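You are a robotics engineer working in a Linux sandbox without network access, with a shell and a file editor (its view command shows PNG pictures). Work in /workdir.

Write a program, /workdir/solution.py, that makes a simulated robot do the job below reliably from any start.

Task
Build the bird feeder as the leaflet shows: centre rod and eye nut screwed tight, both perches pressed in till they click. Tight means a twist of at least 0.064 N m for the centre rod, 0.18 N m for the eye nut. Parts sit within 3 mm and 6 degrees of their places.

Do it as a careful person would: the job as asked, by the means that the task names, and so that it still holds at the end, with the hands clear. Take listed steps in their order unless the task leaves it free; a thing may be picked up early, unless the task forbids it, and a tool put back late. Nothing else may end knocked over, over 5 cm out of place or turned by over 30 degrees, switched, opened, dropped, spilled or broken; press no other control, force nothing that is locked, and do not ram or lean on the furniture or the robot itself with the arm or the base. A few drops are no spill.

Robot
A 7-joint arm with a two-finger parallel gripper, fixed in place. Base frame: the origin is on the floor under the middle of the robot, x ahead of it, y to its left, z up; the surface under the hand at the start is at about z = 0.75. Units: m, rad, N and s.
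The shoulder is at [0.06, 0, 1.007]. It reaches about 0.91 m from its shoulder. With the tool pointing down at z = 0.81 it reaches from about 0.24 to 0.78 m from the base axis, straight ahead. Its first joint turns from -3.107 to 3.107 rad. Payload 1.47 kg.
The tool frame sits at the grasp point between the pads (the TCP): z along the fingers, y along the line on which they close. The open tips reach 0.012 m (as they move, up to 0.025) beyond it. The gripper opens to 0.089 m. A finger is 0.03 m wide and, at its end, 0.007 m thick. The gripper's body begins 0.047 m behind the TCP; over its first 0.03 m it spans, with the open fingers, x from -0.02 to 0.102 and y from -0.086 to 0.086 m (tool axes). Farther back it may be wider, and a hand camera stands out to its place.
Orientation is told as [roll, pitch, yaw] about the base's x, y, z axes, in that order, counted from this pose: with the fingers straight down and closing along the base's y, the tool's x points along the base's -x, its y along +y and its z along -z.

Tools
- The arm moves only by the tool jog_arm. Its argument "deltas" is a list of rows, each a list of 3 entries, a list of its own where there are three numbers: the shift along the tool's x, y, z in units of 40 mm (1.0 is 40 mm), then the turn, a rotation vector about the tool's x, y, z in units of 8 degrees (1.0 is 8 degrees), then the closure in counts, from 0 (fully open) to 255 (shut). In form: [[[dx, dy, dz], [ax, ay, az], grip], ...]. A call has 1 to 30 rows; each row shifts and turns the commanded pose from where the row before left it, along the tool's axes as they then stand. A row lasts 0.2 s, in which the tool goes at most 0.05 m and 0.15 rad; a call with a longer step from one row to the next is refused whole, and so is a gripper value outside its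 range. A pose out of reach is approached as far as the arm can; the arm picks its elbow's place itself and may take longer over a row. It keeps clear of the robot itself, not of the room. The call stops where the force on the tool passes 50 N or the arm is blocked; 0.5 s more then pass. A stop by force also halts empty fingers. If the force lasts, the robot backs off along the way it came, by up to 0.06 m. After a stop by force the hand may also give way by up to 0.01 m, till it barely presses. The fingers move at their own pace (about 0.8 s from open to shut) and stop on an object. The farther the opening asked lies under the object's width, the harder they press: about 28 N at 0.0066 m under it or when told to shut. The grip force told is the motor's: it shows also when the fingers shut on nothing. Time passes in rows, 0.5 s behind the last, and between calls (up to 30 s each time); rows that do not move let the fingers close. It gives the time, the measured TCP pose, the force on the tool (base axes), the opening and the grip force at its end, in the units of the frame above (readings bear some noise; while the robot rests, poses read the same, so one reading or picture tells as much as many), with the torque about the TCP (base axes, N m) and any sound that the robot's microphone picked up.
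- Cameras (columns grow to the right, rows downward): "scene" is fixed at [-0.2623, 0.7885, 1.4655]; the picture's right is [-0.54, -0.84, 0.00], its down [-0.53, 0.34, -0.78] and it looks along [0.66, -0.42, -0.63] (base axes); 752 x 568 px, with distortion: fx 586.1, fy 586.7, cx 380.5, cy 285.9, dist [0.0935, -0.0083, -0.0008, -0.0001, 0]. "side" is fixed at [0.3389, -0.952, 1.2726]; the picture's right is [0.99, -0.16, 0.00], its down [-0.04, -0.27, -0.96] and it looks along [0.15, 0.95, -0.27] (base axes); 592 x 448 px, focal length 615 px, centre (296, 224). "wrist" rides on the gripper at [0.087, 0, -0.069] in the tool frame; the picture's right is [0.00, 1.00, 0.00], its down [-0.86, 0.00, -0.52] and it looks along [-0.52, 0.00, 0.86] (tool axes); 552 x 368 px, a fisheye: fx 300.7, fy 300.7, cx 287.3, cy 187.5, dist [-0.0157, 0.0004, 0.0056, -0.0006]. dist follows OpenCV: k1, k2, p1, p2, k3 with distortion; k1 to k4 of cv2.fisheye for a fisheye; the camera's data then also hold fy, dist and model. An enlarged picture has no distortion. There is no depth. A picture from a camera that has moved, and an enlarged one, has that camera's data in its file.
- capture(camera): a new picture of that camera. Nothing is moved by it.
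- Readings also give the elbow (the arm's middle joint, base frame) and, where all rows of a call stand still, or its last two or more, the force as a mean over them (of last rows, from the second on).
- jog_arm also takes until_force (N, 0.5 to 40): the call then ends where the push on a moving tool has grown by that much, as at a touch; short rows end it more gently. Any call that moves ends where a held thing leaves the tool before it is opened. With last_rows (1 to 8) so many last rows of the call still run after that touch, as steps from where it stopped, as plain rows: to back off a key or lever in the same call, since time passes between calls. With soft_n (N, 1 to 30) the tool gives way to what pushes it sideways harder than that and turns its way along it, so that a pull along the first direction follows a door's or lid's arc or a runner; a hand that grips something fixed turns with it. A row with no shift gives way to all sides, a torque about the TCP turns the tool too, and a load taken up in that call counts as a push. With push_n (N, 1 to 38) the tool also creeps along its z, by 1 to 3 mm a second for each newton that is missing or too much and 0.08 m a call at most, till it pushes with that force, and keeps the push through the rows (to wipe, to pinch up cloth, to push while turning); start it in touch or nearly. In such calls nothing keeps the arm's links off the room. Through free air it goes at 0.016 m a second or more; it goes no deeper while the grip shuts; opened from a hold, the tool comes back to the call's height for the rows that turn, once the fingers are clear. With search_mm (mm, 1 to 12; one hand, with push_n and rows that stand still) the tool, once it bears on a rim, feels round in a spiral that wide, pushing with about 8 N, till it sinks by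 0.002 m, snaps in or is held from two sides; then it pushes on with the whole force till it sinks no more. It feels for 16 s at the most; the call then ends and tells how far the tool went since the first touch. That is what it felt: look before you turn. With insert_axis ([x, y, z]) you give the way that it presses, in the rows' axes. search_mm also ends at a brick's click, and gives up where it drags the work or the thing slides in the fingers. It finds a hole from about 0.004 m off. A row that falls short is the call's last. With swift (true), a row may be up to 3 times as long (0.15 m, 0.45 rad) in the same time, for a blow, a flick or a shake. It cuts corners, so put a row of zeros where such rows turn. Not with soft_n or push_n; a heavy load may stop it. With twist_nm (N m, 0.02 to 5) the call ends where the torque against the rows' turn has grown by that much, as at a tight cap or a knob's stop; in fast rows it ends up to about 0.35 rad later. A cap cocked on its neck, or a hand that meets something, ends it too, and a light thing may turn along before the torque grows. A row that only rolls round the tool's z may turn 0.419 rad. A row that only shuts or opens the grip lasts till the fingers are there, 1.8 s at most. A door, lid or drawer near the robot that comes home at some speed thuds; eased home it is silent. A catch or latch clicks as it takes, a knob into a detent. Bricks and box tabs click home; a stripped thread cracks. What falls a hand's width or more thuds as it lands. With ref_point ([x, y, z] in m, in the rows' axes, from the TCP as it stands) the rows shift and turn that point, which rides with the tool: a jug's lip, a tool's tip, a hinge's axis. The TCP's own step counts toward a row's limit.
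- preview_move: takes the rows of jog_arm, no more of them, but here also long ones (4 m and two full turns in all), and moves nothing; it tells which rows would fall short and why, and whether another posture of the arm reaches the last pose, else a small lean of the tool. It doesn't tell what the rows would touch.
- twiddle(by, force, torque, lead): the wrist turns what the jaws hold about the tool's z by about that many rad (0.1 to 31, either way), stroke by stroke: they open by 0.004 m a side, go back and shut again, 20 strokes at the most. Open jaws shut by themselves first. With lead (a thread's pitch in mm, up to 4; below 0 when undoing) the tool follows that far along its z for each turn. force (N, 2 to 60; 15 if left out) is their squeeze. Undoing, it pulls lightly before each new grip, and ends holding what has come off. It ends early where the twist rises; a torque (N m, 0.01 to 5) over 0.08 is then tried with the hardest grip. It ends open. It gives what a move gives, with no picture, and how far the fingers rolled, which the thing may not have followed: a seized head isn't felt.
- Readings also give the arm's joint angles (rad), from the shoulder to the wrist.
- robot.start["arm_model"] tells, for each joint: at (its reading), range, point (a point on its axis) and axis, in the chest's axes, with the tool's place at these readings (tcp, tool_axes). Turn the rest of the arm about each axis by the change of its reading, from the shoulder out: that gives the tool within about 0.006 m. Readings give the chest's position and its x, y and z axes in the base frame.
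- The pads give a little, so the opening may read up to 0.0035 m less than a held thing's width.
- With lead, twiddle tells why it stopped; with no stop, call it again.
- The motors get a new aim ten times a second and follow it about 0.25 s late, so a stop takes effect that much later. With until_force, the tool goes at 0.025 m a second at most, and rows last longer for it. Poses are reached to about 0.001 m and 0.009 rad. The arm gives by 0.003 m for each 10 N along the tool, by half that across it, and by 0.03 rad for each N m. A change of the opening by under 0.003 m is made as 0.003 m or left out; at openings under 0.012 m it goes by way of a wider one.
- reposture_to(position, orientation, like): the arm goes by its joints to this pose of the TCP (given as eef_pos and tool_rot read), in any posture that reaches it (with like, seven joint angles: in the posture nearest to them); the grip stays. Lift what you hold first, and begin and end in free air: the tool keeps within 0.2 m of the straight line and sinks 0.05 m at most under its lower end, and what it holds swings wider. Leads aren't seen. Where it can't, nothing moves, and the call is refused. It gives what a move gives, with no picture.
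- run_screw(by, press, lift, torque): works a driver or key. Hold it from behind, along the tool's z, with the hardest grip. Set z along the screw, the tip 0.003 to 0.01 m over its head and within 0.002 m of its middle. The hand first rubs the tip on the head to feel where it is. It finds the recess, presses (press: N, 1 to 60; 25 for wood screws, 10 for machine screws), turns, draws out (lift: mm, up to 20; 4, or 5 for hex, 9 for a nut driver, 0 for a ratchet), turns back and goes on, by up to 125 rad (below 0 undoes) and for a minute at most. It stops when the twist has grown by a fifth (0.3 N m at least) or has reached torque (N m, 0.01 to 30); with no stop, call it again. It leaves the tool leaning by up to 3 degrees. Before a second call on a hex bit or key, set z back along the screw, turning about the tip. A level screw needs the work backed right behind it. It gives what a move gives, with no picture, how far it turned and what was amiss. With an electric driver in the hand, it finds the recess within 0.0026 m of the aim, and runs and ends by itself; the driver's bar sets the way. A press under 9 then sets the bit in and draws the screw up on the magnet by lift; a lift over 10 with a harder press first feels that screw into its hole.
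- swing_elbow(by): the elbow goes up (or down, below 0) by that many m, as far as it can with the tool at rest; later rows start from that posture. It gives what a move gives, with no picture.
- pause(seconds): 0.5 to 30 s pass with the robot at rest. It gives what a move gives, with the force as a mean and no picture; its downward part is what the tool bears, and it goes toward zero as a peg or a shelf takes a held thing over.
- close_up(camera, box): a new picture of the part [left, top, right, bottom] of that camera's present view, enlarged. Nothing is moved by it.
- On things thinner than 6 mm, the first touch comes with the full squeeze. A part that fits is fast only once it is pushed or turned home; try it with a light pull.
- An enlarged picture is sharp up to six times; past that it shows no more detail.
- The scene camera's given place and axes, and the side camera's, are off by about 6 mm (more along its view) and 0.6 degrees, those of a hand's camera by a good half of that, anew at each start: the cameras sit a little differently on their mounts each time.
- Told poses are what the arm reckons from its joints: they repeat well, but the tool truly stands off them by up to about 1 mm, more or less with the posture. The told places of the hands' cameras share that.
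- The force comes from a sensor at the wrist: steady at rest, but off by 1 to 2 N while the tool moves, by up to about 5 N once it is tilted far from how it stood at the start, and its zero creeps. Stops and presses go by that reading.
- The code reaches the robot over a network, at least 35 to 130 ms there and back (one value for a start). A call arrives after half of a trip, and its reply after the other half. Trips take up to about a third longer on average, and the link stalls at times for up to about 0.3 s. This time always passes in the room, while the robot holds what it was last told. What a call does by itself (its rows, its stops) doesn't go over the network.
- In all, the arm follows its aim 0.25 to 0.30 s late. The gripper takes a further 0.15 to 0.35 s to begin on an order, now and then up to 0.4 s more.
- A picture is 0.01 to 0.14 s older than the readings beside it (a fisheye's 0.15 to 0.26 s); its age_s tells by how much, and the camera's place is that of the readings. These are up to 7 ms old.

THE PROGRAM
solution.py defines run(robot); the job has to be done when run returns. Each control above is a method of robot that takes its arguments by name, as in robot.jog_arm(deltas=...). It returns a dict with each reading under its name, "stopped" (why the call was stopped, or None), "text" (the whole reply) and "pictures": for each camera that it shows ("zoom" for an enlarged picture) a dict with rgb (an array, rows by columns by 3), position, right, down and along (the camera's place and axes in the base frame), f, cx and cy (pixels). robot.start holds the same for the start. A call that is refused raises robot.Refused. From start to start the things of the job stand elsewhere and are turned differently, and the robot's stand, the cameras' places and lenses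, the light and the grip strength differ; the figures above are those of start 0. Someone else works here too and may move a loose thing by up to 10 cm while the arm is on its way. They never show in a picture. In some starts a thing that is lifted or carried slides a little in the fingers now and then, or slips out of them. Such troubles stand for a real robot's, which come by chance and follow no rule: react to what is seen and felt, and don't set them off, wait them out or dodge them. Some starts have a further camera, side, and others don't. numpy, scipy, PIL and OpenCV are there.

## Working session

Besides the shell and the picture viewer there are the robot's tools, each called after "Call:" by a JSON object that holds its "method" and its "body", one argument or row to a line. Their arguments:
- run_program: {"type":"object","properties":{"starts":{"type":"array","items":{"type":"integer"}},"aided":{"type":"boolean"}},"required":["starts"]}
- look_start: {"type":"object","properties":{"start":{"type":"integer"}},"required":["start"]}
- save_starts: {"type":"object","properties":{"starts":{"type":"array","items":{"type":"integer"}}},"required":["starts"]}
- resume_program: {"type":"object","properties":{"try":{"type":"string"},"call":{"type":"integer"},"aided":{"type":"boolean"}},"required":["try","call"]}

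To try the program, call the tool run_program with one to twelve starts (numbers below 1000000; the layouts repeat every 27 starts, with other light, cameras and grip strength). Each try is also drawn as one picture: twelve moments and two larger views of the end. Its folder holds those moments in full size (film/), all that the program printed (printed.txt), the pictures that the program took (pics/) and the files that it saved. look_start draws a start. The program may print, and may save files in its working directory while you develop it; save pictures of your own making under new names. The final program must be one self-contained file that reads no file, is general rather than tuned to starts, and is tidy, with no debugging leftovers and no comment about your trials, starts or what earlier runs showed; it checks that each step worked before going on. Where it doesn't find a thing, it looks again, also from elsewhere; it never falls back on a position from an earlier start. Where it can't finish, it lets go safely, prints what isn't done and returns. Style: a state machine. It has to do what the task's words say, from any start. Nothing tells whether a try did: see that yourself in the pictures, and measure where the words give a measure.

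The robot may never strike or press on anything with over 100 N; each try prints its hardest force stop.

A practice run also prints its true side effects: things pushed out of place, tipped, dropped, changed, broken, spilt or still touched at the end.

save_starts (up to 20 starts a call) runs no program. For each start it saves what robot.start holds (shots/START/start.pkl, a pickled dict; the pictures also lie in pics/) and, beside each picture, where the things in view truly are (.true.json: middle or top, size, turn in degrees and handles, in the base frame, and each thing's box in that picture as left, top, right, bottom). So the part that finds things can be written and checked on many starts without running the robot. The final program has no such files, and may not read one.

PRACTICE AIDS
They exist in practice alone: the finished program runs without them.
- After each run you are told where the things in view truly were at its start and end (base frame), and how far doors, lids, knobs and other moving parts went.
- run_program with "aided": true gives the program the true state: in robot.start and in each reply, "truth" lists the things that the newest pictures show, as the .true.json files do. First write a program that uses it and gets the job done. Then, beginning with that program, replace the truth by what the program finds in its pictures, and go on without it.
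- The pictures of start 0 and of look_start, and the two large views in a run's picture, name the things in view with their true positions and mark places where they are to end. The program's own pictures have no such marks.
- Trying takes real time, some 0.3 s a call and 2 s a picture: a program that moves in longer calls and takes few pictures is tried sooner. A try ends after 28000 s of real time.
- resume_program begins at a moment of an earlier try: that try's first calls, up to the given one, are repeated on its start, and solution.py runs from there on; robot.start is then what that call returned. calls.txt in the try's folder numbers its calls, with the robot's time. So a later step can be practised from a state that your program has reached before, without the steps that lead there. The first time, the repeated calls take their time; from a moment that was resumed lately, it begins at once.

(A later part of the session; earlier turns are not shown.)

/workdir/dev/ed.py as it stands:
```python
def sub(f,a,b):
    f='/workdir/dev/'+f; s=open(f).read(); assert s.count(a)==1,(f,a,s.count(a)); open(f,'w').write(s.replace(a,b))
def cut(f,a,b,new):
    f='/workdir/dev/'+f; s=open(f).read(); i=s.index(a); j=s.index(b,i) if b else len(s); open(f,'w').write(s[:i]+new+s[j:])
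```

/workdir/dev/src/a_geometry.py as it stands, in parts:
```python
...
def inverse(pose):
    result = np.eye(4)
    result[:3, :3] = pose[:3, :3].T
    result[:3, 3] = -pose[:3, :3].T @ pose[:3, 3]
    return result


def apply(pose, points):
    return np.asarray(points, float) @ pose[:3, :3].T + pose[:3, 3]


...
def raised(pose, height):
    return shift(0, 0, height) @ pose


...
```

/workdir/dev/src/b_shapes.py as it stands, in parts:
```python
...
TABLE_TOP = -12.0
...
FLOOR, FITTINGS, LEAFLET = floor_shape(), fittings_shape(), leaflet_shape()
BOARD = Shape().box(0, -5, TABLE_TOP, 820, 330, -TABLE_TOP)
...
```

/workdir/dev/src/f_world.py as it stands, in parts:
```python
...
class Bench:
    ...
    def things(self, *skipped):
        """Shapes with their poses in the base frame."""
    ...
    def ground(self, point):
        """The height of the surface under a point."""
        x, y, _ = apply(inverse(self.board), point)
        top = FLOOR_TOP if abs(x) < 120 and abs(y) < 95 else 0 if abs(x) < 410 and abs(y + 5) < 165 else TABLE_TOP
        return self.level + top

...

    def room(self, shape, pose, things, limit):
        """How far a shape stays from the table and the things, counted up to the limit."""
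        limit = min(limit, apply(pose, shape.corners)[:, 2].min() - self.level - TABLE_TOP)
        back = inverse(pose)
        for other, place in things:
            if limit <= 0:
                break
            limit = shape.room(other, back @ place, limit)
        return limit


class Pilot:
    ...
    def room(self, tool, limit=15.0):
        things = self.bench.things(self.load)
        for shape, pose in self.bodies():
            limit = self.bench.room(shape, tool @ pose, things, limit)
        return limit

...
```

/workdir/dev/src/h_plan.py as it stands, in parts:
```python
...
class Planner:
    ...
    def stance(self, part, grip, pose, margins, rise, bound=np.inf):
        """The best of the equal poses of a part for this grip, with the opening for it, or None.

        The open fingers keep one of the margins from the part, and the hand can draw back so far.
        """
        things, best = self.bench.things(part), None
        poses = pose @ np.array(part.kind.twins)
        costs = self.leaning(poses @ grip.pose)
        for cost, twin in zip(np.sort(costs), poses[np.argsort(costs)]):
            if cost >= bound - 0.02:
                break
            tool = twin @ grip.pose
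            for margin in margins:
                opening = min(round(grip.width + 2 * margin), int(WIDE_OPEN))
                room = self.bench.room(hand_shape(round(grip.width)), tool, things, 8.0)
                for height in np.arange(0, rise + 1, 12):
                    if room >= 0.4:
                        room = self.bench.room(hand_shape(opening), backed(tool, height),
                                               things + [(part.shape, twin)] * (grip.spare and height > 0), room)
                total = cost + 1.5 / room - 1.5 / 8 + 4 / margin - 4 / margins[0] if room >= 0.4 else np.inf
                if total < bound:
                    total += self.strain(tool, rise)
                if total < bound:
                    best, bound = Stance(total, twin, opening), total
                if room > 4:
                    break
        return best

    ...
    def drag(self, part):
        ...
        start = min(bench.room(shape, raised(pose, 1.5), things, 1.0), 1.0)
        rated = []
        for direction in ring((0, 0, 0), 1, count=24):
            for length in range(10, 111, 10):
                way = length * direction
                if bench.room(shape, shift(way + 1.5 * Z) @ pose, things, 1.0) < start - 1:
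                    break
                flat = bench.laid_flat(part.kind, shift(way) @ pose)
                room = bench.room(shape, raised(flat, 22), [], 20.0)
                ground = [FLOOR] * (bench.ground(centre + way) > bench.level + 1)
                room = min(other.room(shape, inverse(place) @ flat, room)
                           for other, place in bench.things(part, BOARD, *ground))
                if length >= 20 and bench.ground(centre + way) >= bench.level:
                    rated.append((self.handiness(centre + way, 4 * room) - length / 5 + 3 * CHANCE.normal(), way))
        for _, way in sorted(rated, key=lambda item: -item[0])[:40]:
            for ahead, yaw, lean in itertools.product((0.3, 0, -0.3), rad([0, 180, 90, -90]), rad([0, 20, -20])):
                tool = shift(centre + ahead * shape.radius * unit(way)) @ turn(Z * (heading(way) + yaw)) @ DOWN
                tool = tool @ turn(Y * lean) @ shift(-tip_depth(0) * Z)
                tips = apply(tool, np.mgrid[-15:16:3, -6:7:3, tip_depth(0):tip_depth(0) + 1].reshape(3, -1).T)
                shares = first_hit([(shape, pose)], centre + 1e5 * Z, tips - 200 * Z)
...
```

```bash
cd /workdir/dev; python - <<'E'
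from ed import *
sub('src/h_plan.py','for height in np.arange(0, rise + 1, 12):','for height in range(0, int(rise) + 1, 12):')
sub('src/h_plan.py','''                room = min(other.room(shape, inverse(place) @ flat, room)
                           for other, place in bench.things(part, BOARD, *ground))''','''                room = bench.room(shape, flat, bench.things(part, BOARD, *ground), 20.0, table=False)''')
sub('src/h_plan.py','''                room = bench.room(shape, raised(flat, 22), [], 20.0)
''','')
sub('src/f_world.py','''    def room(self, shape, pose, things, limit):
        """How far a shape stays from the table and the things, counted up to the limit."""
        limit = min(limit, apply(pose, shape.corners)[:, 2].min() - self.level - TABLE_TOP)
''','''    def room(self, shape, pose, things, limit, table=True):
        """How far a shape stays from the things and the table, counted up to the limit."""
        if table:
            limit = min(limit, apply(pose, shape.corners)[:, 2].min() - self.level - TABLE_TOP)
''')
sub('src/h_plan.py','''                ground = [FLOOR] * (bench.ground(centre + way) > bench.level + 1)
''','''                ground = [FLOOR] if bench.ground(centre + way) > bench.level else []
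''')
E
python t23.py
```

```text
024_start15 centre rod 3.6 [(232, 0.44, 0.57), (213, 0.43, 0.59), (181, 0.38, 0.53), (166, 0.38, 0.53), (136, 0.28, 0.53)] [284.25 427.34 768.54] (285, 427, 768) 90
    2.8s cost 9.7 False True 12 [ 0.  0. 60.] lean [30, 60] up [0. 0. 1.] at [-300.1  -125.01   73.  ] 22
    0.0s cost 0.0 True False 12 [ 0  0 80] lean [0, 0] up [-0. -0.  1.] at [ 0.  -0.  85.5] 28
024_start21 centre rod 3.3 [(149, 0.45, 0.55), (121, 0.24, 0.56), (120, 0.41, 0.52), (115, 0.41, 0.51), (109, 0.4, 0.49)] [242.91 188.1  757.13] (336, 336, 853) 90
    1.6s cost 9.2 False True 12 [ 0.  0. 60.] lean [30, 60] up [0. 0. 1.] at [-260.05 -124.76   73.  ] 28
    0.0s cost 0.0 True False 12 [ 0  0 80] lean [0, 0] up [-0.  0.  1.] at [-0.  -0.  85.5] 28
024_start16 second pane 4.0 [(1188, 0.85, 0.88), (667, 0.62, 0.67), (521, 0.55, 0.59), (462, 0.33, 0.8), (315, 0.24, 0.75)] [324.36 488.19 777.83] (323, 489, 777) 120
   drag [ -0.32 -60.    -0.05] [-127.49   -1.93   45.07] [-0. -0. -1.] 2.0s
   drag [-50.     0.27  -0.03] [-146.11  -43.41   27.03] [-0. -0. -1.] 3.6s
    2.3s cost 23.2 False True 60 [ 0.   1.1 30. ] lean [0, 0] up [-0.  1. -0.] at [-260.  -125.     1.5] 76
    4.0s cost 22.3 False True 60 [ 0.   1.1 30. ] lean [0, 0] up [-0.  1. -0.] at [-260.  -125.     1.5] 76
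    4.0s cost 22.3 False True 60 [ 0.   1.1 30. ] lean [0, 0] up [-0.  1. -0.] at [-260.  -125.     1.5] 76
024_start25 first gable wall 3.8 [(1136, 0.68, 0.82), (920, 0.75, 0.61), (613, 0.73, 0.42), (405, 0.53, 0.38), (349, 0.41, 0.38)] [206.3  603.8  813.38] (206, 605, 813) 55
    mark 0.9024996175325566 0.11822375
    3.1s cost 24.9 False True 60 [-3  0  5] lean [6, 30] up [-1.  0.  0.] at [-260.   -124.99    6.  ] 76
    1.5s cost 20.3 False True 60 [0 0 3] lean [60, 42] up [ 0.   -0.5  -0.86] at [-260.03 -124.93   50.72] 76
    1.9s cost 10.7 False True 12 [ 0  0 55] lean [30, 30] up [ 0. -1.  0.] at [-260.03 -124.94   45.  ] 28
    0.2s cost 6.4 True False 12 [ 0 15 66] lean [50, 40] up [ 0. -0.  1.] at [56. -0. 60.] 28
022_start7 centre rod 2.5 [(180, 0.44, 0.67), (176, 0.45, 0.65), (170, 0.45, 0.68), (153, 0.44, 0.63), (109, 0.31, 0.64)] [424.09 302.95 786.01] None 90
    1.6s cost 9.3 False True 12 [ 0.  0. 60.] lean [60, 30] up [0. 0. 1.] at [-360.02 -125.06   73.  ] 28
    0.0s cost 0.0 True False 12 [ 0  0 80] lean [0, 0] up [-0. -0.  1.] at [-0.   0.  85.5] 28
022_start15 second pane 3.3 [(654, 0.72, 0.76), (399, 0.59, 0.57), (365, 0.58, 0.52), (281, 0.48, 0.45), (275, 0.44, 0.52)] [317.74 203.43 770.6 ] None 78
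   drag [ 43.26 -25.07  -0.04] [  36.56 -151.22   34.83] [ 0. -0. -1.] 12.3s
    3.4s cost 20.2 False True 60 [18.   1.1 30. ] lean [60, 36] up [-0.99 -0.11  0.  ] at [-0.   64.59 59.21] 76
    1.8s cost 5.0 True False 3 [14  0 45] lean [55, 36] up [ 0. -0.  1.] at [  0. -34.  62.] 19
```

```bash
cd /workdir/dev; wc -l src/*; ls; df -h /workdir | tail -1; cat mk.py; cat harness.py
```

```text
   298 src/a_geometry.py
   334 src/b_shapes.py
   224 src/c_vision.py
   223 src/d_arm.py
   301 src/e_find.py
   147 src/f_world.py
   131 src/g_eyes.py
   224 src/h_plan.py
   638 src/i_build.py
  2520 total
core.py
data.py
ed.py
harness.py
hunt2.py
mk.py
mont.py
ms.py
old
probe_survey.py
rp.py
sb.py
sh.py
slides.py
src
t1.py
t10.py
t11.py
t12.py
t13.py
t14.py
t15.py
t16.py
t17.py
t2.py
t20.py
t21.py
t22.py
t23.py
t24.py
t3.py
t4.py
t5.py
t6.py
t7.py
t8.py
t9.py
x0.py
x1.py
x2.py
x3.py
x4.py
/dev/vda        252G   12G   70G  15% /
#!/usr/bin/env python
"""mk.py [--resume run:call[:state]] [--stop expr] [--start state] [extra.py ...] -> dev solution.py"""
import argparse,glob,base64,py_compile
ap=argparse.ArgumentParser(); ap.add_argument('--resume'); ap.add_argument('--stop',default=''); ap.add_argument('--start',default=''); ap.add_argument('extra',nargs='*'); a=ap.parse_args()
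s=''.join(open(f).read() for f in sorted(glob.glob('/workdir/dev/src/*.py')))+open('/workdir/dev/harness.py').read()+''.join(open(f).read() for f in a.extra)
r=''
if a.resume:
    run,call,*st=a.resume.split(':'); f=sorted(glob.glob(f'/workdir/runs/{run}*/ck_{int(call):04d}_{st[0] if st else "*"}.bin')); print(f); r=base64.b64encode(open(f[0],'rb').read()).decode()
open('/workdir/solution.py','w').write(s+f'\nSTOP={a.stop!r}\nSTART={a.start!r}\nRESUME={r!r}\n'); py_compile.compile('/workdir/solution.py',doraise=True)
# ---------------- development harness ----------------
import base64, io, pickle, zlib, os, traceback
np.set_printoptions(suppress=True, linewidth=200, precision=2)
DEV = {"calls": 0, "n": 0, "robot": None, "log": None, "b": None}
def deg6(d): return (np.array(d) * [1, 1, 1, 57.3, 57.3, 57.3]).round(2)
def trace(*a):
    f = lambda x: f"{x:.2f}" if isinstance(x, (float, np.floating)) else x
    if DEV["log"] is None: DEV["log"] = open("trace.txt", "w")
    print("   ", *map(f, a), file=DEV["log"], flush=True)
def show(views, shape, pose, others=()):
    for v in views:
        im = v.rgb.copy()
        for u in Probes(shape, pose, v, others, 2).pixels: cv2.circle(im, tuple(int(round(a * 8)) for a in u), 7, (0, 255, 255), -1, cv2.LINE_AA, 3)
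        DEV["n"] += 1; cv2.imwrite(f"show_{DEV['calls']:04d}_{DEV['n']:03d}.jpg", im[..., ::-1])
ALWAYS = False
def true_at(b, pose):
    """true middle of the part less the believed one, in board axes, counted from the true floor"""
    if "truth" not in DEV: return ""
    c = apply(pose, b.part.shape.centre)
    word = {"first gable wall": "gable", "second gable wall": "gable", "first trough board": "trough", "second trough board": "trough"}.get(b.part.name, b.part.name.split()[-1])
    ts = [t for t in DEV["truth"] if word in t["name"]]; fl = [t for t in DEV["truth"] if "floor" in t["name"]]
    if not ts or not fl: return "no truth"
    t = min(ts, key=lambda t: np.linalg.norm(np.array(t["centre"]) * 1000 - c))
    off = np.array(fl[0]["centre"]) * 1000 - apply(b.bench.board, (0, 0, 16))
    return f"TRUE {((np.array(t['centre']) * 1000 - off - c) @ b.bench.board[:3, :3]).round(1)} tilt {t.get('tilt')}/{np.degrees(angle_between(pose[:3, 2], Z)):.0f}"
class Proxy:
    def __init__(s, robot): s._r = robot; s.start = robot.start; s.Refused = robot.Refused
    def __getattr__(s, name):
        def call(**k):
            DEV["calls"] += 1
            r = getattr(s._r, name)(**k)
            if "truth" in r and "pictures" in r and r["pictures"]: DEV["truth"] = r["truth"] + [t for t in DEV.get("truth", []) if not any(u["name"] == t["name"] for u in r["truth"])]
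            with open("replies.txt", "a") as f: print(DEV["calls"], name, {a: b for a, b in k.items() if a != "deltas"}, len(k.get("deltas", [])), r["text"][:1500].replace("\n", " | "), file=f)
            return r
        return call
def _named():
    g = globals(); d = {}
    for n, v in list(g.items()):
        if isinstance(v, (Kind, Shape)): d[n] = v
        if isinstance(v, Kind): d[n + ".shape"] = v.shape
    d["robot"] = DEV["robot"]; return d
class P(pickle.Pickler):
    def persistent_id(s, o):
        if isinstance(o, type) and o.__name__ in globals() and globals()[o.__name__] is o: return "class:" + o.__name__
        return s.ids.get(id(o))
class U(pickle.Unpickler):
    def persistent_load(s, k): return globals()[k[6:]] if k.startswith("class:") else _named()[k]
View.__getstate__ = lambda s: {k: v for k, v in s.__dict__.items() if k not in ("smooth", "tones")}
def _set(s, d):
    s.__dict__.update(d); s.smooth = cv2.GaussianBlur(s.rgb.astype(np.float32), (0, 0), 0.8); s.tones = np.log(s.smooth + 25)
View.__setstate__ = _set
def dump(o):
    f = io.BytesIO(); p = P(f); p.ids = {id(v): k for k, v in _named().items()}; p.dump(o); return zlib.compress(f.getvalue(), 1)
def load(data): return U(io.BytesIO(zlib.decompress(data))).load()
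def on_state(b, state):
    name = state.__name__; part = b.part.name if b.part else ""
    trace(f"[{DEV['calls']}] t={b.arm.reply['clock']:.0f} {name} {part}")
    b.truth = DEV.get("truth")
    open(f"ck_{DEV['calls']:04d}_{name}.bin", "wb").write(dump((b, name, DEV["calls"])))
    if STOP and eval(STOP): raise SystemExit
def run(robot):
    DEV["robot"] = Proxy(robot)
    if RESUME:
        b, name, DEV["calls"] = load(base64.b64decode(RESUME)); state = getattr(b, START or name)
        for part, fresh in zip(b.bench.parts, kit()): part.rim, part.release = fresh.rim, fresh.release
        if "patch" in globals(): patch(b)
    else:
        b = Builder(DEV["robot"]); state = b.find_board
    try:
        b.work(state)
    except SystemExit: pass
    except Exception: trace(traceback.format_exc()[-1200:]); print("CRASH")
    trace("end", b.arm.reply["clock"])
```

```bash
cd /workdir/dev; cat src/a_geometry.py src/b_shapes.py
```

```text
"""Builds the bird feeder of the leaflet with one arm, a hand camera and a wrist force sensor.

Lengths are in mm and poses are 4 x 4 matrices; only the class Arm speaks the robot's units.
"""
import collections
import contextlib
import functools
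import itertools

import cv2
import numpy as np
from scipy.ndimage import gaussian_filter1d
from scipy.optimize import least_squares
from scipy.spatial import ConvexHull
from scipy.spatial.distance import cdist
from scipy.spatial.transform import Rotation

# ----------------------------------------------------------------------------------------------
# Geometry
# ----------------------------------------------------------------------------------------------
X, Y, Z = np.eye(3)
rad = np.radians
CHANCE = np.random.default_rng(0)


def unit(vector):
    return np.asarray(vector, float) / (np.linalg.norm(vector) + 1e-12)


def shift(x, y=None, z=None):
    pose = np.eye(4)
    pose[:3, 3] = x if y is None else (x, y, z)
    return pose


def turn(rotation_vector):
    pose = np.eye(4)
    pose[:3, :3] = cv2.Rodrigues(np.asarray(rotation_vector, float))[0]
    return pose


def frame(origin, y_axis, z_axis):
    """The pose with this origin and z axis whose y axis is nearest to y_axis."""
    pose = shift(origin)
    z_axis = unit(z_axis)
    x_axis = unit(np.cross(y_axis, z_axis))
    pose[:3, :3] = np.column_stack([x_axis, np.cross(z_axis, x_axis), z_axis])
    return pose


def motion(six):
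    """A small motion from three shifts and a rotation vector."""
    return shift(six[:3]) @ turn(six[3:])


def inverse(pose):
    result = np.eye(4)
    result[:3, :3] = pose[:3, :3].T
    result[:3, 3] = -pose[:3, :3].T @ pose[:3, 3]
    return result


def apply(pose, points):
    return np.asarray(points, float) @ pose[:3, :3].T + pose[:3, 3]


def rotation_vector(pose):
    return Rotation.from_matrix(pose[:3, :3]).as_rotvec()


def difference(a, b):
    """The motion, as six numbers in a's axes, that takes pose a to pose b."""
    step = inverse(a) @ b
    return np.concatenate([step[:3, 3], rotation_vector(step)])


def apart(a, b):
    """The distance and the angle between two poses."""
    six = difference(a, b)
    return np.linalg.norm(six[:3]), np.linalg.norm(six[3:])


def between(a, b, share):
    return a @ motion(difference(a, b) * share)


def steps(waypoints, length, angle):
    """The poses along straight lines through the waypoints, no farther apart than this length and angle."""
    path = [waypoints[0]]
    for start, goal in itertools.pairwise(waypoints):
        count = max(1, int(np.ceil(max(np.divide(apart(start, goal), (length, angle))) - 1e-6)))
        path += [between(start, goal, (k + 1) / count) for k in range(count)]
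    return path


def raised(pose, height):
    return shift(0, 0, height) @ pose


def backed(tool, distance):
    """A tool's pose drawn back along its pads, as steeply upward as they allow."""
    return shift(distance * unit(Z - tool[2, 1] * tool[:3, 1])) @ tool


def heading(vector):
    return np.arctan2(vector[1], vector[0])


def pointing(azimuth, slant):
    """The direction that is so far off straight down, towards an azimuth."""
    return np.array([np.cos(azimuth) * np.sin(slant), np.sin(azimuth) * np.sin(slant), -np.cos(slant)])


def about(point, rotation_vector):
    """A turn about a point."""
    return shift(point) @ turn(rotation_vector) @ shift(-np.asarray(point, float))


def angle_between(a, b):
    return np.arccos(np.clip(unit(a) @ unit(b), -1, 1))


def ring(centre, radius, axis=Z, count=24):
    angles = np.arange(count) * 2 * np.pi / count
    axes = frame(centre, Y if abs(axis[1]) < 0.9 else X, axis)
    return apply(axes, np.column_stack([np.cos(angles), np.sin(angles), 0 * angles]) * radius)


def rectangle(x, y, z, length, width):
    signs = np.array([(-1, -1, 0), (1, -1, 0), (1, 1, 0), (-1, 1, 0)])
    return signs * (length / 2, width / 2, 0) + (x, y, z)


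def ball(centre, radius):
    return np.concatenate([ring(centre, radius, axis, 8) for axis in (X, Y, Z)])


def along_lines(counts):
    """For points spread along lines, so many on each: the index of each point's line, and its share of the way."""
    counts = np.clip(counts, 1, 150).astype(int)
    shares = np.concatenate([(np.arange(count) + 0.5) / count for count in counts])
    return np.repeat(np.arange(len(counts)), counts), shares[:, None]


def spread_evenly(weights, count):
    """So many indices, each standing for an equal share of the weights."""
    sums = np.cumsum(weights, dtype=float)
    return np.searchsorted(sums, (np.arange(count) + 0.5) / count * sums[-1])


def turned(turns, vectors):
    """Each vector after its own rotation matrix."""
    return (turns @ vectors[..., None])[..., 0]


def random_turns(sizes):
    """Rotation matrices, from rotation vectors that scatter by these sizes."""
    return Rotation.from_rotvec(CHANCE.normal(size=sizes.shape) * sizes).as_matrix()


def within(points, low, high, margin):
    margin = max(margin, 0)
    return points[((points > low - margin) & (points < high + margin)).all(1)]


class Solid:
    """A convex body."""

    def __init__(self, corners):
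        hull = ConvexHull(corners)
        self.corners = hull.points[hull.vertices]
        planes = np.unique(hull.equations.round(5), axis=0)
        self.normals, self.offsets = planes[:, :3], planes[:, 3]
        self.low, self.high = self.corners.min(0), self.corners.max(0)
        self.centre = (self.low + self.high) / 2
        self.radius = np.linalg.norm(self.corners - self.centre, axis=1).max()
        self.edges = [hull.points[np.delete(face, k)]
                      for index, face in enumerate(hull.simplices) for k, other in enumerate(hull.neighbors[index])
                      if index < other and hull.equations[index, :3] @ hull.equations[other, :3] < 0.9999]

    def distance(self, points):
        """A lower bound of the distance of points, negative inside."""
        return (points @ self.normals.T + self.offsets).max(1)

    def entry(self, eye, points, skin):
        """At which share of the way from the eye to each point the body, grown by skin, is met; else at 1."""
        start = self.normals @ eye + self.offsets - skin
        slope = (points - eye) @ self.normals.T
        cut = -start / np.where(np.abs(slope) < 1e-9, 1e-9, slope)
        enter = np.where(slope <= -1e-9, cut, 0).max(1)
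        leave = np.minimum(np.where(slope > -1e-9, cut, 1).min(1), 1)
        return np.where(enter < leave, enter, 1)


class Shape:
    """A rigid thing: convex solids, and the straight and round outlines that a camera sees."""

    def __init__(self):
        self.solids, self.lines, self.tubes = [], [], []

    def loop(self, points):
        self.lines += list(zip(points, np.roll(points, -1, axis=0)))
        return self

    def hull(self, *corners):
        self.solids.append(Solid(np.concatenate(corners)))
        return self

    def prism(self, outline, sweep, drawn=True):
        outline = np.asarray(outline, float)
        if drawn:
            self.loop(outline).loop(outline + sweep)
            self.lines += list(zip(outline, outline + sweep))
        return self.hull(outline, outline + sweep)

    def box(self, x, y, z, length, width, height, drawn=True):
        return self.prism(rectangle(x, y, z, length, width), height * Z, drawn)

    def cylinder(self, a, b, radius, ends=True):
        a, b = np.asarray(a, float), np.asarray(b, float)
        self.tubes.append((a, b, radius))
        if ends:
            self.loop(ring(a, radius, unit(b - a), 32)).loop(ring(b, radius, unit(b - a), 32))
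        return self.prism(ring(a, radius, unit(b - a), 16 if radius > 5 else 8), b - a, drawn=False)

    def corners(self):
        return np.concatenate([solid.corners for solid in self.solids])

    def bounds(self):
        return self.corners.min(0), self.corners.max(0)

    @property
    def centre(self):
        return np.mean(self.bounds, axis=0)

    @property
    def radius(self):
        return np.linalg.norm(np.ptp(self.bounds, axis=0)) / 2

    def cloud(self):
        """Points along the edges of the solids."""
        return np.concatenate([np.linspace(a, b, int(np.linalg.norm(b - a) / 2.5) + 2)
                               for solid in self.solids for a, b in solid.edges])

    def distance(self, points, limit):
        """The least distance of the points, counted up to the limit."""
        points = within(points, *self.bounds, limit)
        for solid in self.solids if len(points) else ():
            near = within(points, solid.low, solid.high, limit)
            if len(near):
                limit = min(limit, solid.distance(near).min())
        return limit

    def room(self, other, pose, limit):
        """The distance to another shape that stands at this pose, counted up to the limit."""
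        corners = apply(pose, other.corners)
        if (corners.min(0) > self.bounds[1] + limit).any() or (corners.max(0) < self.bounds[0] - limit).any():
            return limit
        limit = self.distance(apply(pose, other.cloud), limit)
        return other.distance(apply(inverse(pose), self.cloud), limit) if limit > 0 else limit

    def entry(self, eye, points, skin=0.0):
        shares = np.ones(len(points))
        rays = points - eye
        rays /= np.linalg.norm(rays, axis=1, keepdims=True)
        for solid in self.solids:
            way = solid.centre - eye
            near = way @ way - (rays @ way) ** 2 < (solid.radius + 2 * abs(skin)) ** 2
            if near.any():
                shares[near] = np.minimum(shares[near], solid.entry(eye, points[near], skin))
        return shares

    def outline(self, eye):
        """The lines of the shape with the flanks of its tubes, as seen from the eye."""
        lines = list(self.lines)
        for a, b, radius in self.tubes:
            axis = unit(b - a)
            out = eye - a - axis * ((eye - a) @ axis)
            lean = min(radius / (np.linalg.norm(out) + 1e-9), 1.0)
            if lean < 0.8:
                for side in (-1, 1):
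                    flank = lean * unit(out) + side * np.sqrt(1 - lean ** 2) * np.cross(axis, unit(out))
                    lines.append((a + radius * flank, b + radius * flank))
        return np.array(lines, float)


def first_hit(things, eye, points, skin=0.0):
    """At which share of the way from the eye to each point the first of these shapes, in their poses, is met."""
    shares = np.ones(len(points))
    for shape, pose in things:
        back = inverse(pose)
        shares = np.minimum(shares, shape.entry(apply(back, eye), apply(back, points), skin))
    return shares


# ----------------------------------------------------------------------------------------------
# The kit and the gripper. The board's frame lies on its top, under the middle of the feeder floor;
# x points to the rack of the trough boards. A part's frame lies in the middle of its foot.
# ----------------------------------------------------------------------------------------------
FLOOR_TOP = 18.0
TABLE_TOP = -12.0
GROOVE_LIP = 97.8
WIDE_OPEN = 88.8
SIDES = (-1, 1)
DOWN = turn(np.pi * Y)
HALF_TURN = turn(np.pi * Z)
PADS = shift(10 * Z)


def floor_shape():
    shape = Shape().box(0, 0, 0, 240, 190, FLOOR_TOP, drawn=False)
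    shape.loop(rectangle(0, 0, FLOOR_TOP, 240.6, 190.6)).loop(rectangle(0, 0, FLOOR_TOP, 88.4, 36.4))
    for side in SIDES:
        shape.loop(rectangle(side * 56, 0, FLOOR_TOP, 12.4, 60.4))
        shape.loop(rectangle(0, side * 59, FLOOR_TOP, 124.4, 6.4))
        shape.loop(ring((side * 94, 0, FLOOR_TOP), 17.2, count=36))
    return shape


def fittings_shape():
    """The racks, rests, pegs and fences on the board, and the clips on the floor."""
    shape = Shape().box(-295, -10, 0, 106, 75, 15.3).box(-295, 103, 0, 122, 58, 13.5).box(300, -115, 0, 138, 58, 11)
    shape.box(-175, 40, 0, 5, 5, 8, drawn=False).box(-175, -105, 0, 5, 5, 15, drawn=False)
    for side in SIDES:
        shape.loop(rectangle(-295 + side * 40, -10, 15.3, 12.9, 60.8)).loop(rectangle(-295, 103 + side * 20, 13.5, 109.5, 4))
        shape.loop(rectangle(300, -115 + side * 20, 11, 126, 7))
    for side in SIDES:
        shape.box(side * 127, 0, 0, 11.6, 113.6, 8.3).box(0, side * 102, 0, 144, 11.6, 8.3)
        for other in SIDES:
            shape.box(side * 50, other * 84.2, FLOOR_TOP, 5.5, 15.9, 14)
            shape.box(310 + side * 50, -27 + other * 18, 0, 6, 17, 14, drawn=False)
    return shape


def leaflet_shape():
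    """The leaflet on its easel, with the middle of its foot as origin."""
    top = 300 * np.array([0, np.sin(rad(30)), np.cos(rad(30))])
    face = np.array([(-211, 0, 0), (211, 0, 0), top + 211 * X, top - 211 * X])
    return Shape().loop(face).hull(face, face[2:] * (1, 1.3, 0))


def rod_shape():
    shape = Shape().cylinder((0, 0, 0), (0, 0, 105), 5.9).cylinder((0, 0, 105), (0, 0, 146), 3, ends=False)
    return shape.loop(ring((0, 0, 147), 2.25, count=12))


def across_y(x, profile):
    """The outline, at this x, of which the profile gives the half with y above zero."""
    return [(x, y, z) for y, z in profile] + [(x, -y, z) for y, z in profile[::-1]]


def wedge_shape():
    return Shape().prism(across_y(-44, [(18, 0), (18, 21.5), (8, 36)]), 88 * X).loop(ring((0, 0, 36), 6.5))


def gable_shape():
    shape = Shape().prism(across_y(-6, [(45, 12), (45, 86.5), (8, 108)]), 12 * X).box(0, 0, 0, 12, 60, 12)
    for side in SIDES:
        shape.loop(np.array([(6, side * y, z) for y, z in [(32.15, 25.4), (35.85, 25.4), (35.85, 91.8), (32.15, 94)]]))
    return shape


def cup_shape():
    return Shape().cylinder((0, 0, 0), (0, 0, 32), 17).loop(ring((0, 0, 32), 15, count=32))


def roof_shape():
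    shape = Shape().box(0, 0, 33, 164, 16, 24, drawn=False).loop(rectangle(0, 0, 57, 164, 16))
    for side in SIDES:
        plate = [(8, 39.2), (64, 6.7), (63.6, 0), (8, 32.8)]
        shape.prism([(-82, side * y, z) for y, z in plate], 164 * X)
        shape.lines += [((end * 82, side * 8, 39.2), (end * 82, side * 8, 57)) for end in SIDES]
    return shape.loop(ring((0, 0, 57), 3.4, count=12))


def nut_shape():
    shape = Shape().cylinder((0, 0, 0), (0, 0, 16), 9)
    bends = ring((0, 0, 30.3), 13.6, Y, 12)
    for a, b in zip(bends, np.roll(bends, 1, axis=0)):
        shape.cylinder(a, b, 2.8, ends=False)
    return shape.loop(ring((0, 0, 0), 3, count=12))


def tip_depth(gap):
    """How far the finger tips reach beyond the tool's origin."""
    return np.sqrt(55 ** 2 - (gap / 2 - 9) ** 2) - 30.1


@functools.cache
def hand_shape(gap):
    """The gripper with its camera and the wrist, in the tool's frame."""
    shape = Shape()
    swing = turn(-X * (np.arcsin((gap / 2 - 9) / 55) + np.arcsin(9 / 55)))
    finger, knuckle = shift(0, gap / 2, tip_depth(gap)), shift(0, 35, -91) @ swing
    links = [(finger, 16, [(0, 0), (6.3, 0), (6.3, -39), (0, -39)]),
             (finger, 8, [(6, -6), (13.2, -8.3), (13.2, -40), (6, -40)]),
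             (finger, 14, [(5, -40), (14, -41), (16.5, -44), (16.5, -52), (5, -52)]),
             (finger, 10, [(11, -41), (13, -41), (25, -55), (32, -57), (32, -67), (20, -67)]),
             (knuckle, 6, [(-14, 58), (16, 55), (17, 49), (7, 0), (-7, 0)]),
             (shift(0, 20, -76) @ swing, 14, [(-14, 54), (-4, 54), (6, 0), (-6, 0)])]
    for pose, half_width, profile in links:
        outline = apply(pose, [(-half_width, y, z) for y, z in profile])
        for side in SIDES:
            shape.prism(outline * (1, side, 1), 2 * half_width * X, drawn=False)
    shape.hull(rectangle(4.5, 0, -47, 49, 104), rectangle(0, 0, -155, 74, 104))
    shape.box(-43.5, 0, -120, 23, 60, 40, drawn=False)
    shape.hull(rectangle(92, 0, -66, 34, 26), rectangle(92, 0, -100, 34, 26), rectangle(37, 0, -122, 6, 26))
    shape.hull(ring((0, 0, -155), 54, count=8), ring((0, 0, -215), 54, count=8))
    return shape.hull(ring((0, 0, -215), 54, count=8), ring((0, 0, -250), 90, count=8), ring((0, 0, -330), 90, count=8))


FLOOR, FITTINGS, LEAFLET = floor_shape(), fittings_shape(), leaflet_shape()
BOARD = Shape().box(0, -5, TABLE_TOP, 820, 330, -TABLE_TOP)


Grip = collections.namedtuple("Grip", "pose width cost point skew spare", defaults=[np.eye(4), False])
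Mark = collections.namedtuple("Mark", "about facing hollow rim")
Stop = collections.namedtuple("Stop", "put settled")


def joined(lists):
    return [item for items in lists for item in items]


def grips(across, width, point, lean=0, depth=0.0, aside=0.0, cost=0.0):
    """The two tool poses, in a part's frame, whose pads close along `across` on a point.

    The point lies `depth` behind the tips and `aside` off the pads' middle. Without lean (degrees), the
    fingers point down the part's z, or along its x if they close along z.
    """
    upright = frame(point, across, -Z if abs(across[2]) < 0.5 else X)
    pose = upright @ turn(Y * rad(lean)) @ shift(aside, 0, depth - tip_depth(width))
    return [Grip(pose, width, cost, point), Grip(pose @ HALF_TURN, width, cost, point)]


def corner_grips(across, width, corner, lean, cost=0.0):
    """Grips by the place of the pads' lowest corner, or without lean by the middle of their tips."""
    return grips(across, width, corner, lean, aside=16 * np.sign(lean), cost=cost)


FULL = [(9, 0, 0), (4.5, 0, 0.5)]
SCANT = FULL + [(2, 0, 1)] + [(depth, side * (16 - depth), 5 / depth) for depth in (3.5, 2.3, 1.5) for side in SIDES]


def spare_grips(across, width, points, holds=SCANT, cost=2.0):
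    """Grips from all round on points, of which the first are the best, for a part that lies awkwardly.

    Each hold gives a depth, how far aside, and a cost.
    """
    return [grip._replace(spare=True) for rank, point in enumerate(points) for lean in range(0, 360, 15)
            for depth, aside, more in holds
            for grip in grips(across, width, point, lean, depth, aside, cost + 0.4 * rank + more)]


class Kind:
    """A sort of part: its shape and colour, the turns that leave it alike, how it rests, and its grips.

    A round part has an axis. A mark tells apart two poses with the same outline. A part that can't stand on its
    end by itself has nooks on the board that hold it up.
    """

    def __init__(self, shape, colour, twins, rests, grips, axis=None, mark=None, nooks=()):
        self.shape, self.colour, self.twins, self.offered = shape, colour, twins, grips
        self.plain_grips = [grip for grip in grips if not grip.spare]
        self.rests = [raised(rest, -apply(rest, shape.corners)[:, 2].min()) for rest in rests]
        self.axis, self.mark, self.nooks = axis, mark, nooks

    def grips(self):
        """The plain grips, and those of the spare ones in which nothing but the pads comes near the part."""
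        return [grip for grip in self.offered if not grip.spare
                or hand_shape(round(grip.width + 4)).room(self.shape, inverse(grip.pose), 1.0) >= 1.0]

    def headings(self, rest, count):
        """A resting pose turned about the vertical, in all the ways that differ."""
        poses = []
        for pose in turns_about(Z, count):
            if not any(self.error(pose @ rest, other)[1] < 0.01 for other in poses):
                poses.append(pose @ rest)
        return poses

    def error(self, pose, place):
        """How far the part's middle is from that of a place, and how much it is turned from it."""
        likeness = max(np.trace(place[:3, :3].T @ pose[:3, :3] @ twin[:3, :3]) for twin in self.twins)
        distance = np.linalg.norm(apply(pose, self.shape.centre) - apply(place, self.shape.centre))
        return distance, np.arccos(np.clip((likeness - 1) / 2, -1, 1))

    def squared(self, pose):
        """The same pose, with a round part rolled so that its y is level."""
        if self.axis is None:
            return pose
        return pose @ turn(self.axis * np.arctan2(-pose[2, 1], pose[2, :3] @ np.cross(self.axis, Y)))


def turns_about(axis, count):
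    return [turn(axis * 2 * np.pi * k / count) for k in range(count)]


def slab_twins(height):
    return [about(height / 2 * Z, np.pi * axis) for axis in (0 * X, Z, X, Y)]


def on_end(slot, yaw, length, height, leans):
    """The nook of a slab that stands on its end in a slot; it is let go at the first lean and sinks to the second."""
    upright = shift(-height / 2, 0, length / 2) @ turn(Y * rad(90))
    return Stop(*(shift(*slot) @ turn(Z * rad(yaw)) @ turn(-X * rad(lean)) @ upright for lean in leans))


UPRIGHT, ON_SIDE, ON_END = np.eye(4), turn(X * rad(90)), turn(-Y * rad(90))

ROD = Kind(rod_shape(), "grey", turns_about(Z, 24), [UPRIGHT, ON_SIDE],
           grips(Y, 12, (0, 0, 80)) + spare_grips(Y, 12, np.outer((60, 78, 42, 95, 25), Z)), axis=Z)

WEDGE_RESTS = [UPRIGHT, ON_END, ON_SIDE, turn(X * rad(124.6)), DOWN]
WEDGE = Kind(wedge_shape(), "wood", turns_about(Z, 2), WEDGE_RESTS, joined(
    [corner_grips(Y, 36, (x, 0, 6.5), lean, cost=x / 60) for x in (22, 30, 37) for lean in (15, 25, 35, 45)]
    + [grips(Y, 36, (x, 0, 6), cost=x / 40) for x in (0, 25)]
    + [grips(Y, 36, (x, 0, 14), lean, depth=6, cost=1) for x, lean in ((24, 70), (24, 90), (24, 135), (0, 180))]
    + [grips(Z, 36, (x, 0, 18), side * lean, depth=depth, cost=1)
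       for side in SIDES for x, lean, depth in ((-24, 45, 4), (-24, 60, 4), (0, 90, 2), (0, 90, 8))]
    + [spare_grips(Y, 36, [(0, 0, 11), (20, 0, 11), (36, 0, 11)], FULL),
       spare_grips(Z, 36, [(14, 0, 18), (34, 0, 18)], FULL)]))

GABLE_RESTS = [UPRIGHT, DOWN, ON_END, inverse(ON_END)] + [turn(X * rad(tilt)) for tilt in (90, -90, 149.8, -149.8)]
GROOVES = Mark(HALF_TURN, X, *(np.array([(6, side * y, z) for z in range(35, 86, 5) for side in SIDES for y in ys])
                               for ys in ((33, 34, 35), (27, 29, 39, 41))))
GABLE = Kind(gable_shape(), "wood", [UPRIGHT], GABLE_RESTS, joined(
    [grips(X, 12, (0, y, z), lean, cost=abs(y) / 60 + (z - 80) / 30)
     for y in (-18, 0, 18) for z in (80, 86, 92) for lean in (-20, 0, 20)]
    + [grips(X, 12, (0, y, z), lean, cost=2) for y in (-15, 0, 15) for z in (66, 78) for lean in (-40, -30, 30, 40)]
    + [spare_grips(X, 12, [(0, 0, 55), *ring((0, 0, 55), 28, X, 8)], FULL[:1]),
       spare_grips(Y, 60, [(0, 0, 3), (0, 0, 6), (3, 0, 5), (-3, 0, 5)])]), mark=GROOVES)

PANE = Kind(Shape().box(0, 0, 0, 107, 3, 60), "blue", slab_twins(60), [ON_SIDE], joined(
    [corner_grips(Y, 3, (x, 0, z), lean, cost=abs(x) / 60 + (z - 40) / 20 + 2 * (lean > 36))
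     for x in (0, 14, 22, 28) for z in (40, 45, 50) for lean in (0, 12, 24, 36, 48)]
    + [spare_grips(Y, 3, [(0, 0, 30), (20, 0, 30), (0, 0, 48), (40, 0, 30), (25, 0, 48), (42, 0, 48)], FULL[:1]),
       spare_grips(Z, 60, [(x, y, 30) for x in (0, 18, 36) for y in (0, 1.1)])]),
    nooks=[on_end((x, 59 * np.cos(rad(yaw)), 6), yaw, 107, 60, (6, 15)) for x in (0, -25, 25) for yaw in (0, 180)])

TROUGH = Kind(Shape().box(0, 0, 0, 124, 6, 28), "green", slab_twins(28), [UPRIGHT, ON_SIDE], joined(
    [grips(Y, 6, (x, 0, 10 + 16 * np.sin(rad(lean))), lean, cost=(x - 66) / 4)
     for x in (66, 68, 70) for lean in (15, 20, 25, 30)]
    + [spare_grips(Y, 6, [(x, 0, z) for x in (0, 25, 50) for z in (14, 20)], FULL),
       spare_grips(Z, 28, [(x, y, 14) for x in (0, 22, 44) for y in (0, 2.4)])]),
    nooks=[on_end((x, -10, 4), yaw, 124, 28, (10, 28)) for x in (-255, -335) for yaw in (90, -90)])

MOUTH = Mark(shift(0, 0, 32) @ DOWN, Z, np.concatenate([ring(32 * Z, radius) for radius in (4, 8, 12)]),
             ring(32 * Z, 15.5))
CUP = Kind(cup_shape(), "gold", turns_about(Z, 24), [UPRIGHT, ON_SIDE, DOWN], joined(
    [grips(Y, 34, (0, 0, 14))]
    + [corner_grips(Y, 34, (x, 0, 11.5), lean, cost=0.3)
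       for x, lean in ((15, 15), (13, 28), (11, 36), (8, 45), (5, 54), (3, 62))]
    + [grips(Y, 34, (0, 0, 16), lean, depth=depth) for lean, depth in ((90, 9), (135, 4), (180, 4))]
    + [grips(Z, 32, (0, 0, 16), depth=9, cost=0.5), spare_grips(Y, 34, np.outer((16, 24, 8), Z), FULL)]),
    axis=Z, mark=MOUTH)

PERCH = Kind(Shape().cylinder(-85 * X, 85 * X, 4.5), "wood",
             [half @ roll for half in turns_about(Z, 2) for roll in turns_about(X, 36)], [UPRIGHT],
             grips(Y, 9, (0, 0, 0), depth=6) + grips(Y, 9, (0, 0, 0), depth=3.5, cost=1)
             + spare_grips(Y, 9, np.outer((0, 25, 50, 72), X)), axis=X)
FINGERTIPS = grips(X, 0, (0, 0, 0), depth=-4.5) + grips(Y, 0, (0, 0, 0), depth=-4.5, cost=2)

ROOF = Kind(roof_shape(), "green", turns_about(Z, 2), [UPRIGHT, ON_END, turn(-X * rad(138))], [
    grip._replace(skew=about(41.5 * Z, X * rad(skew)))
    for x in (0, 20, 40, 60) for lean in (0, 12, 24, 36) for skew in (0, -7, 7, -14, 14)
    for grip in corner_grips(Y, 16, (x, 0, 41.5), lean, cost=x / 40 + abs(skew) / 2)]
    + spare_grips(Y, 16, [(x, 0, 48) for x in (0, 35, 68)], FULL[1:])
    + spare_grips((0, 0.504, 0.864), 5.6, [(x, 45, 14.4) for x in (0, 30, -30, 62, -62)], FULL))

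NUT_RESTS = [UPRIGHT, turn(X * rad(102.5)), ON_SIDE] + [ON_SIDE @ turn(Z * rad(side * 27)) for side in SIDES]
NUT = Kind(nut_shape(), "gold", turns_about(Z, 2), NUT_RESTS, joined(
    [grips(Y, 5.6, (0, 0, 19))]
    + [grips(X, 32.8, (0, 0, 30.3), lean, depth=edge, aside=edge - 16, cost=5 - edge)
       for lean in (35, 42, 50, 58, 65) for edge in (3.2, 4, 5)]
    + [grips((np.cos(roll), np.sin(roll), 0), 18, (0, 0, -3), 90, depth=3.5) for roll in rad([-15, 0, 15])]
    + [spare_grips(across, 18, [8 * Z], SCANT[1:5]) for across in ring((0, 0, 0), 1, count=12)[:6]]
    + [spare_grips(X, 32.8, [30.3 * Z], SCANT[:5]), spare_grips(Y, 5.6, [30.3 * Z], FULL)]))


class Part:
    """One part: where it is to end, and where it is thought to be, both in the board's frame.

    On its way down it can first touch at `entry` above its place, and it is let go at `release` above it.
    A part with a thread is tight at `twist`, in N m.
    """

    def __init__(self, name, kind, place, entry, release=0.0, rack=None, twist=0.0):
        self.name, self.kind, self.shape = name, kind, kind.shape
        self.place, self.release, self.rim, self.twist = place, release, entry - release, twist
        self.pose = self.rack = rack
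        self.fast = not twist and kind is not PERCH
        self.fitted = self.doubted = False
        self.fumbled = []

    def offset(self):
        return apply(self.pose, self.shape.centre) - apply(self.place, self.shape.centre)

    def near(self, pose, seat):
        """Whether a pose is about that of a seat, which is the part's place or its rack."""
        return seat is not None and np.less(self.kind.error(pose, seat), (20, np.inf if self.twist else rad(12))).all()

    def engaged(self):
        """Whether it has been put on its thread or its clips."""
        return np.linalg.norm(self.offset()[:2]) < 4 and self.offset()[2] < self.release + 3

    def sits(self):
        distance, angle = self.kind.error(self.pose, self.place)
        return distance < 2.4 and angle < rad(5)


def kit():
    """The parts in the leaflet's order."""
    return [Part("centre rod", ROD, shift(0, 0, 6.5), 15, 6, rack=shift(-175, -105, 0), twist=0.064),
            Part("seed wedge", WEDGE, shift(0, 0, 6), 147, 7),
            Part("first gable wall", GABLE, shift(56, 0, 6) @ HALF_TURN, 12, rack=shift(-255, -10, 4) @ HALF_TURN),
            Part("second gable wall", GABLE, shift(-56, 0, 6), 12, rack=shift(-335, -10, 4)),
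            Part("first pane", PANE, shift(0, 34, 32), 69, rack=shift(-295, 83, 4)),
            Part("second pane", PANE, shift(0, -34, 32), 69, rack=shift(-295, 123, 4)),
            Part("first trough board", TROUGH, shift(0, 59, 6), 12, 5, rack=shift(300, -95, 4)),
            Part("second trough board", TROUGH, shift(0, -59, 6), 12, 5, rack=shift(300, -135, 4)),
            Part("first seed cup", CUP, shift(94, 0, 6), 12, 1),
            Part("second seed cup", CUP, shift(-94, 0, 6), 12, 1),
            Part("first perch", PERCH, shift(0, 84.2, 30.5), 6.5, 3.5, rack=shift(310, -9, 12.5)),
            Part("second perch", PERCH, shift(0, -84.2, 30.5), 6.5, 3.5, rack=shift(310, -45, 12.5)),
            Part("roof", ROOF, shift(0, 0, 82.3), 38),
            Part("eye nut", NUT, shift(0, 0, 139.5), 14, 6, twist=0.18)]
```

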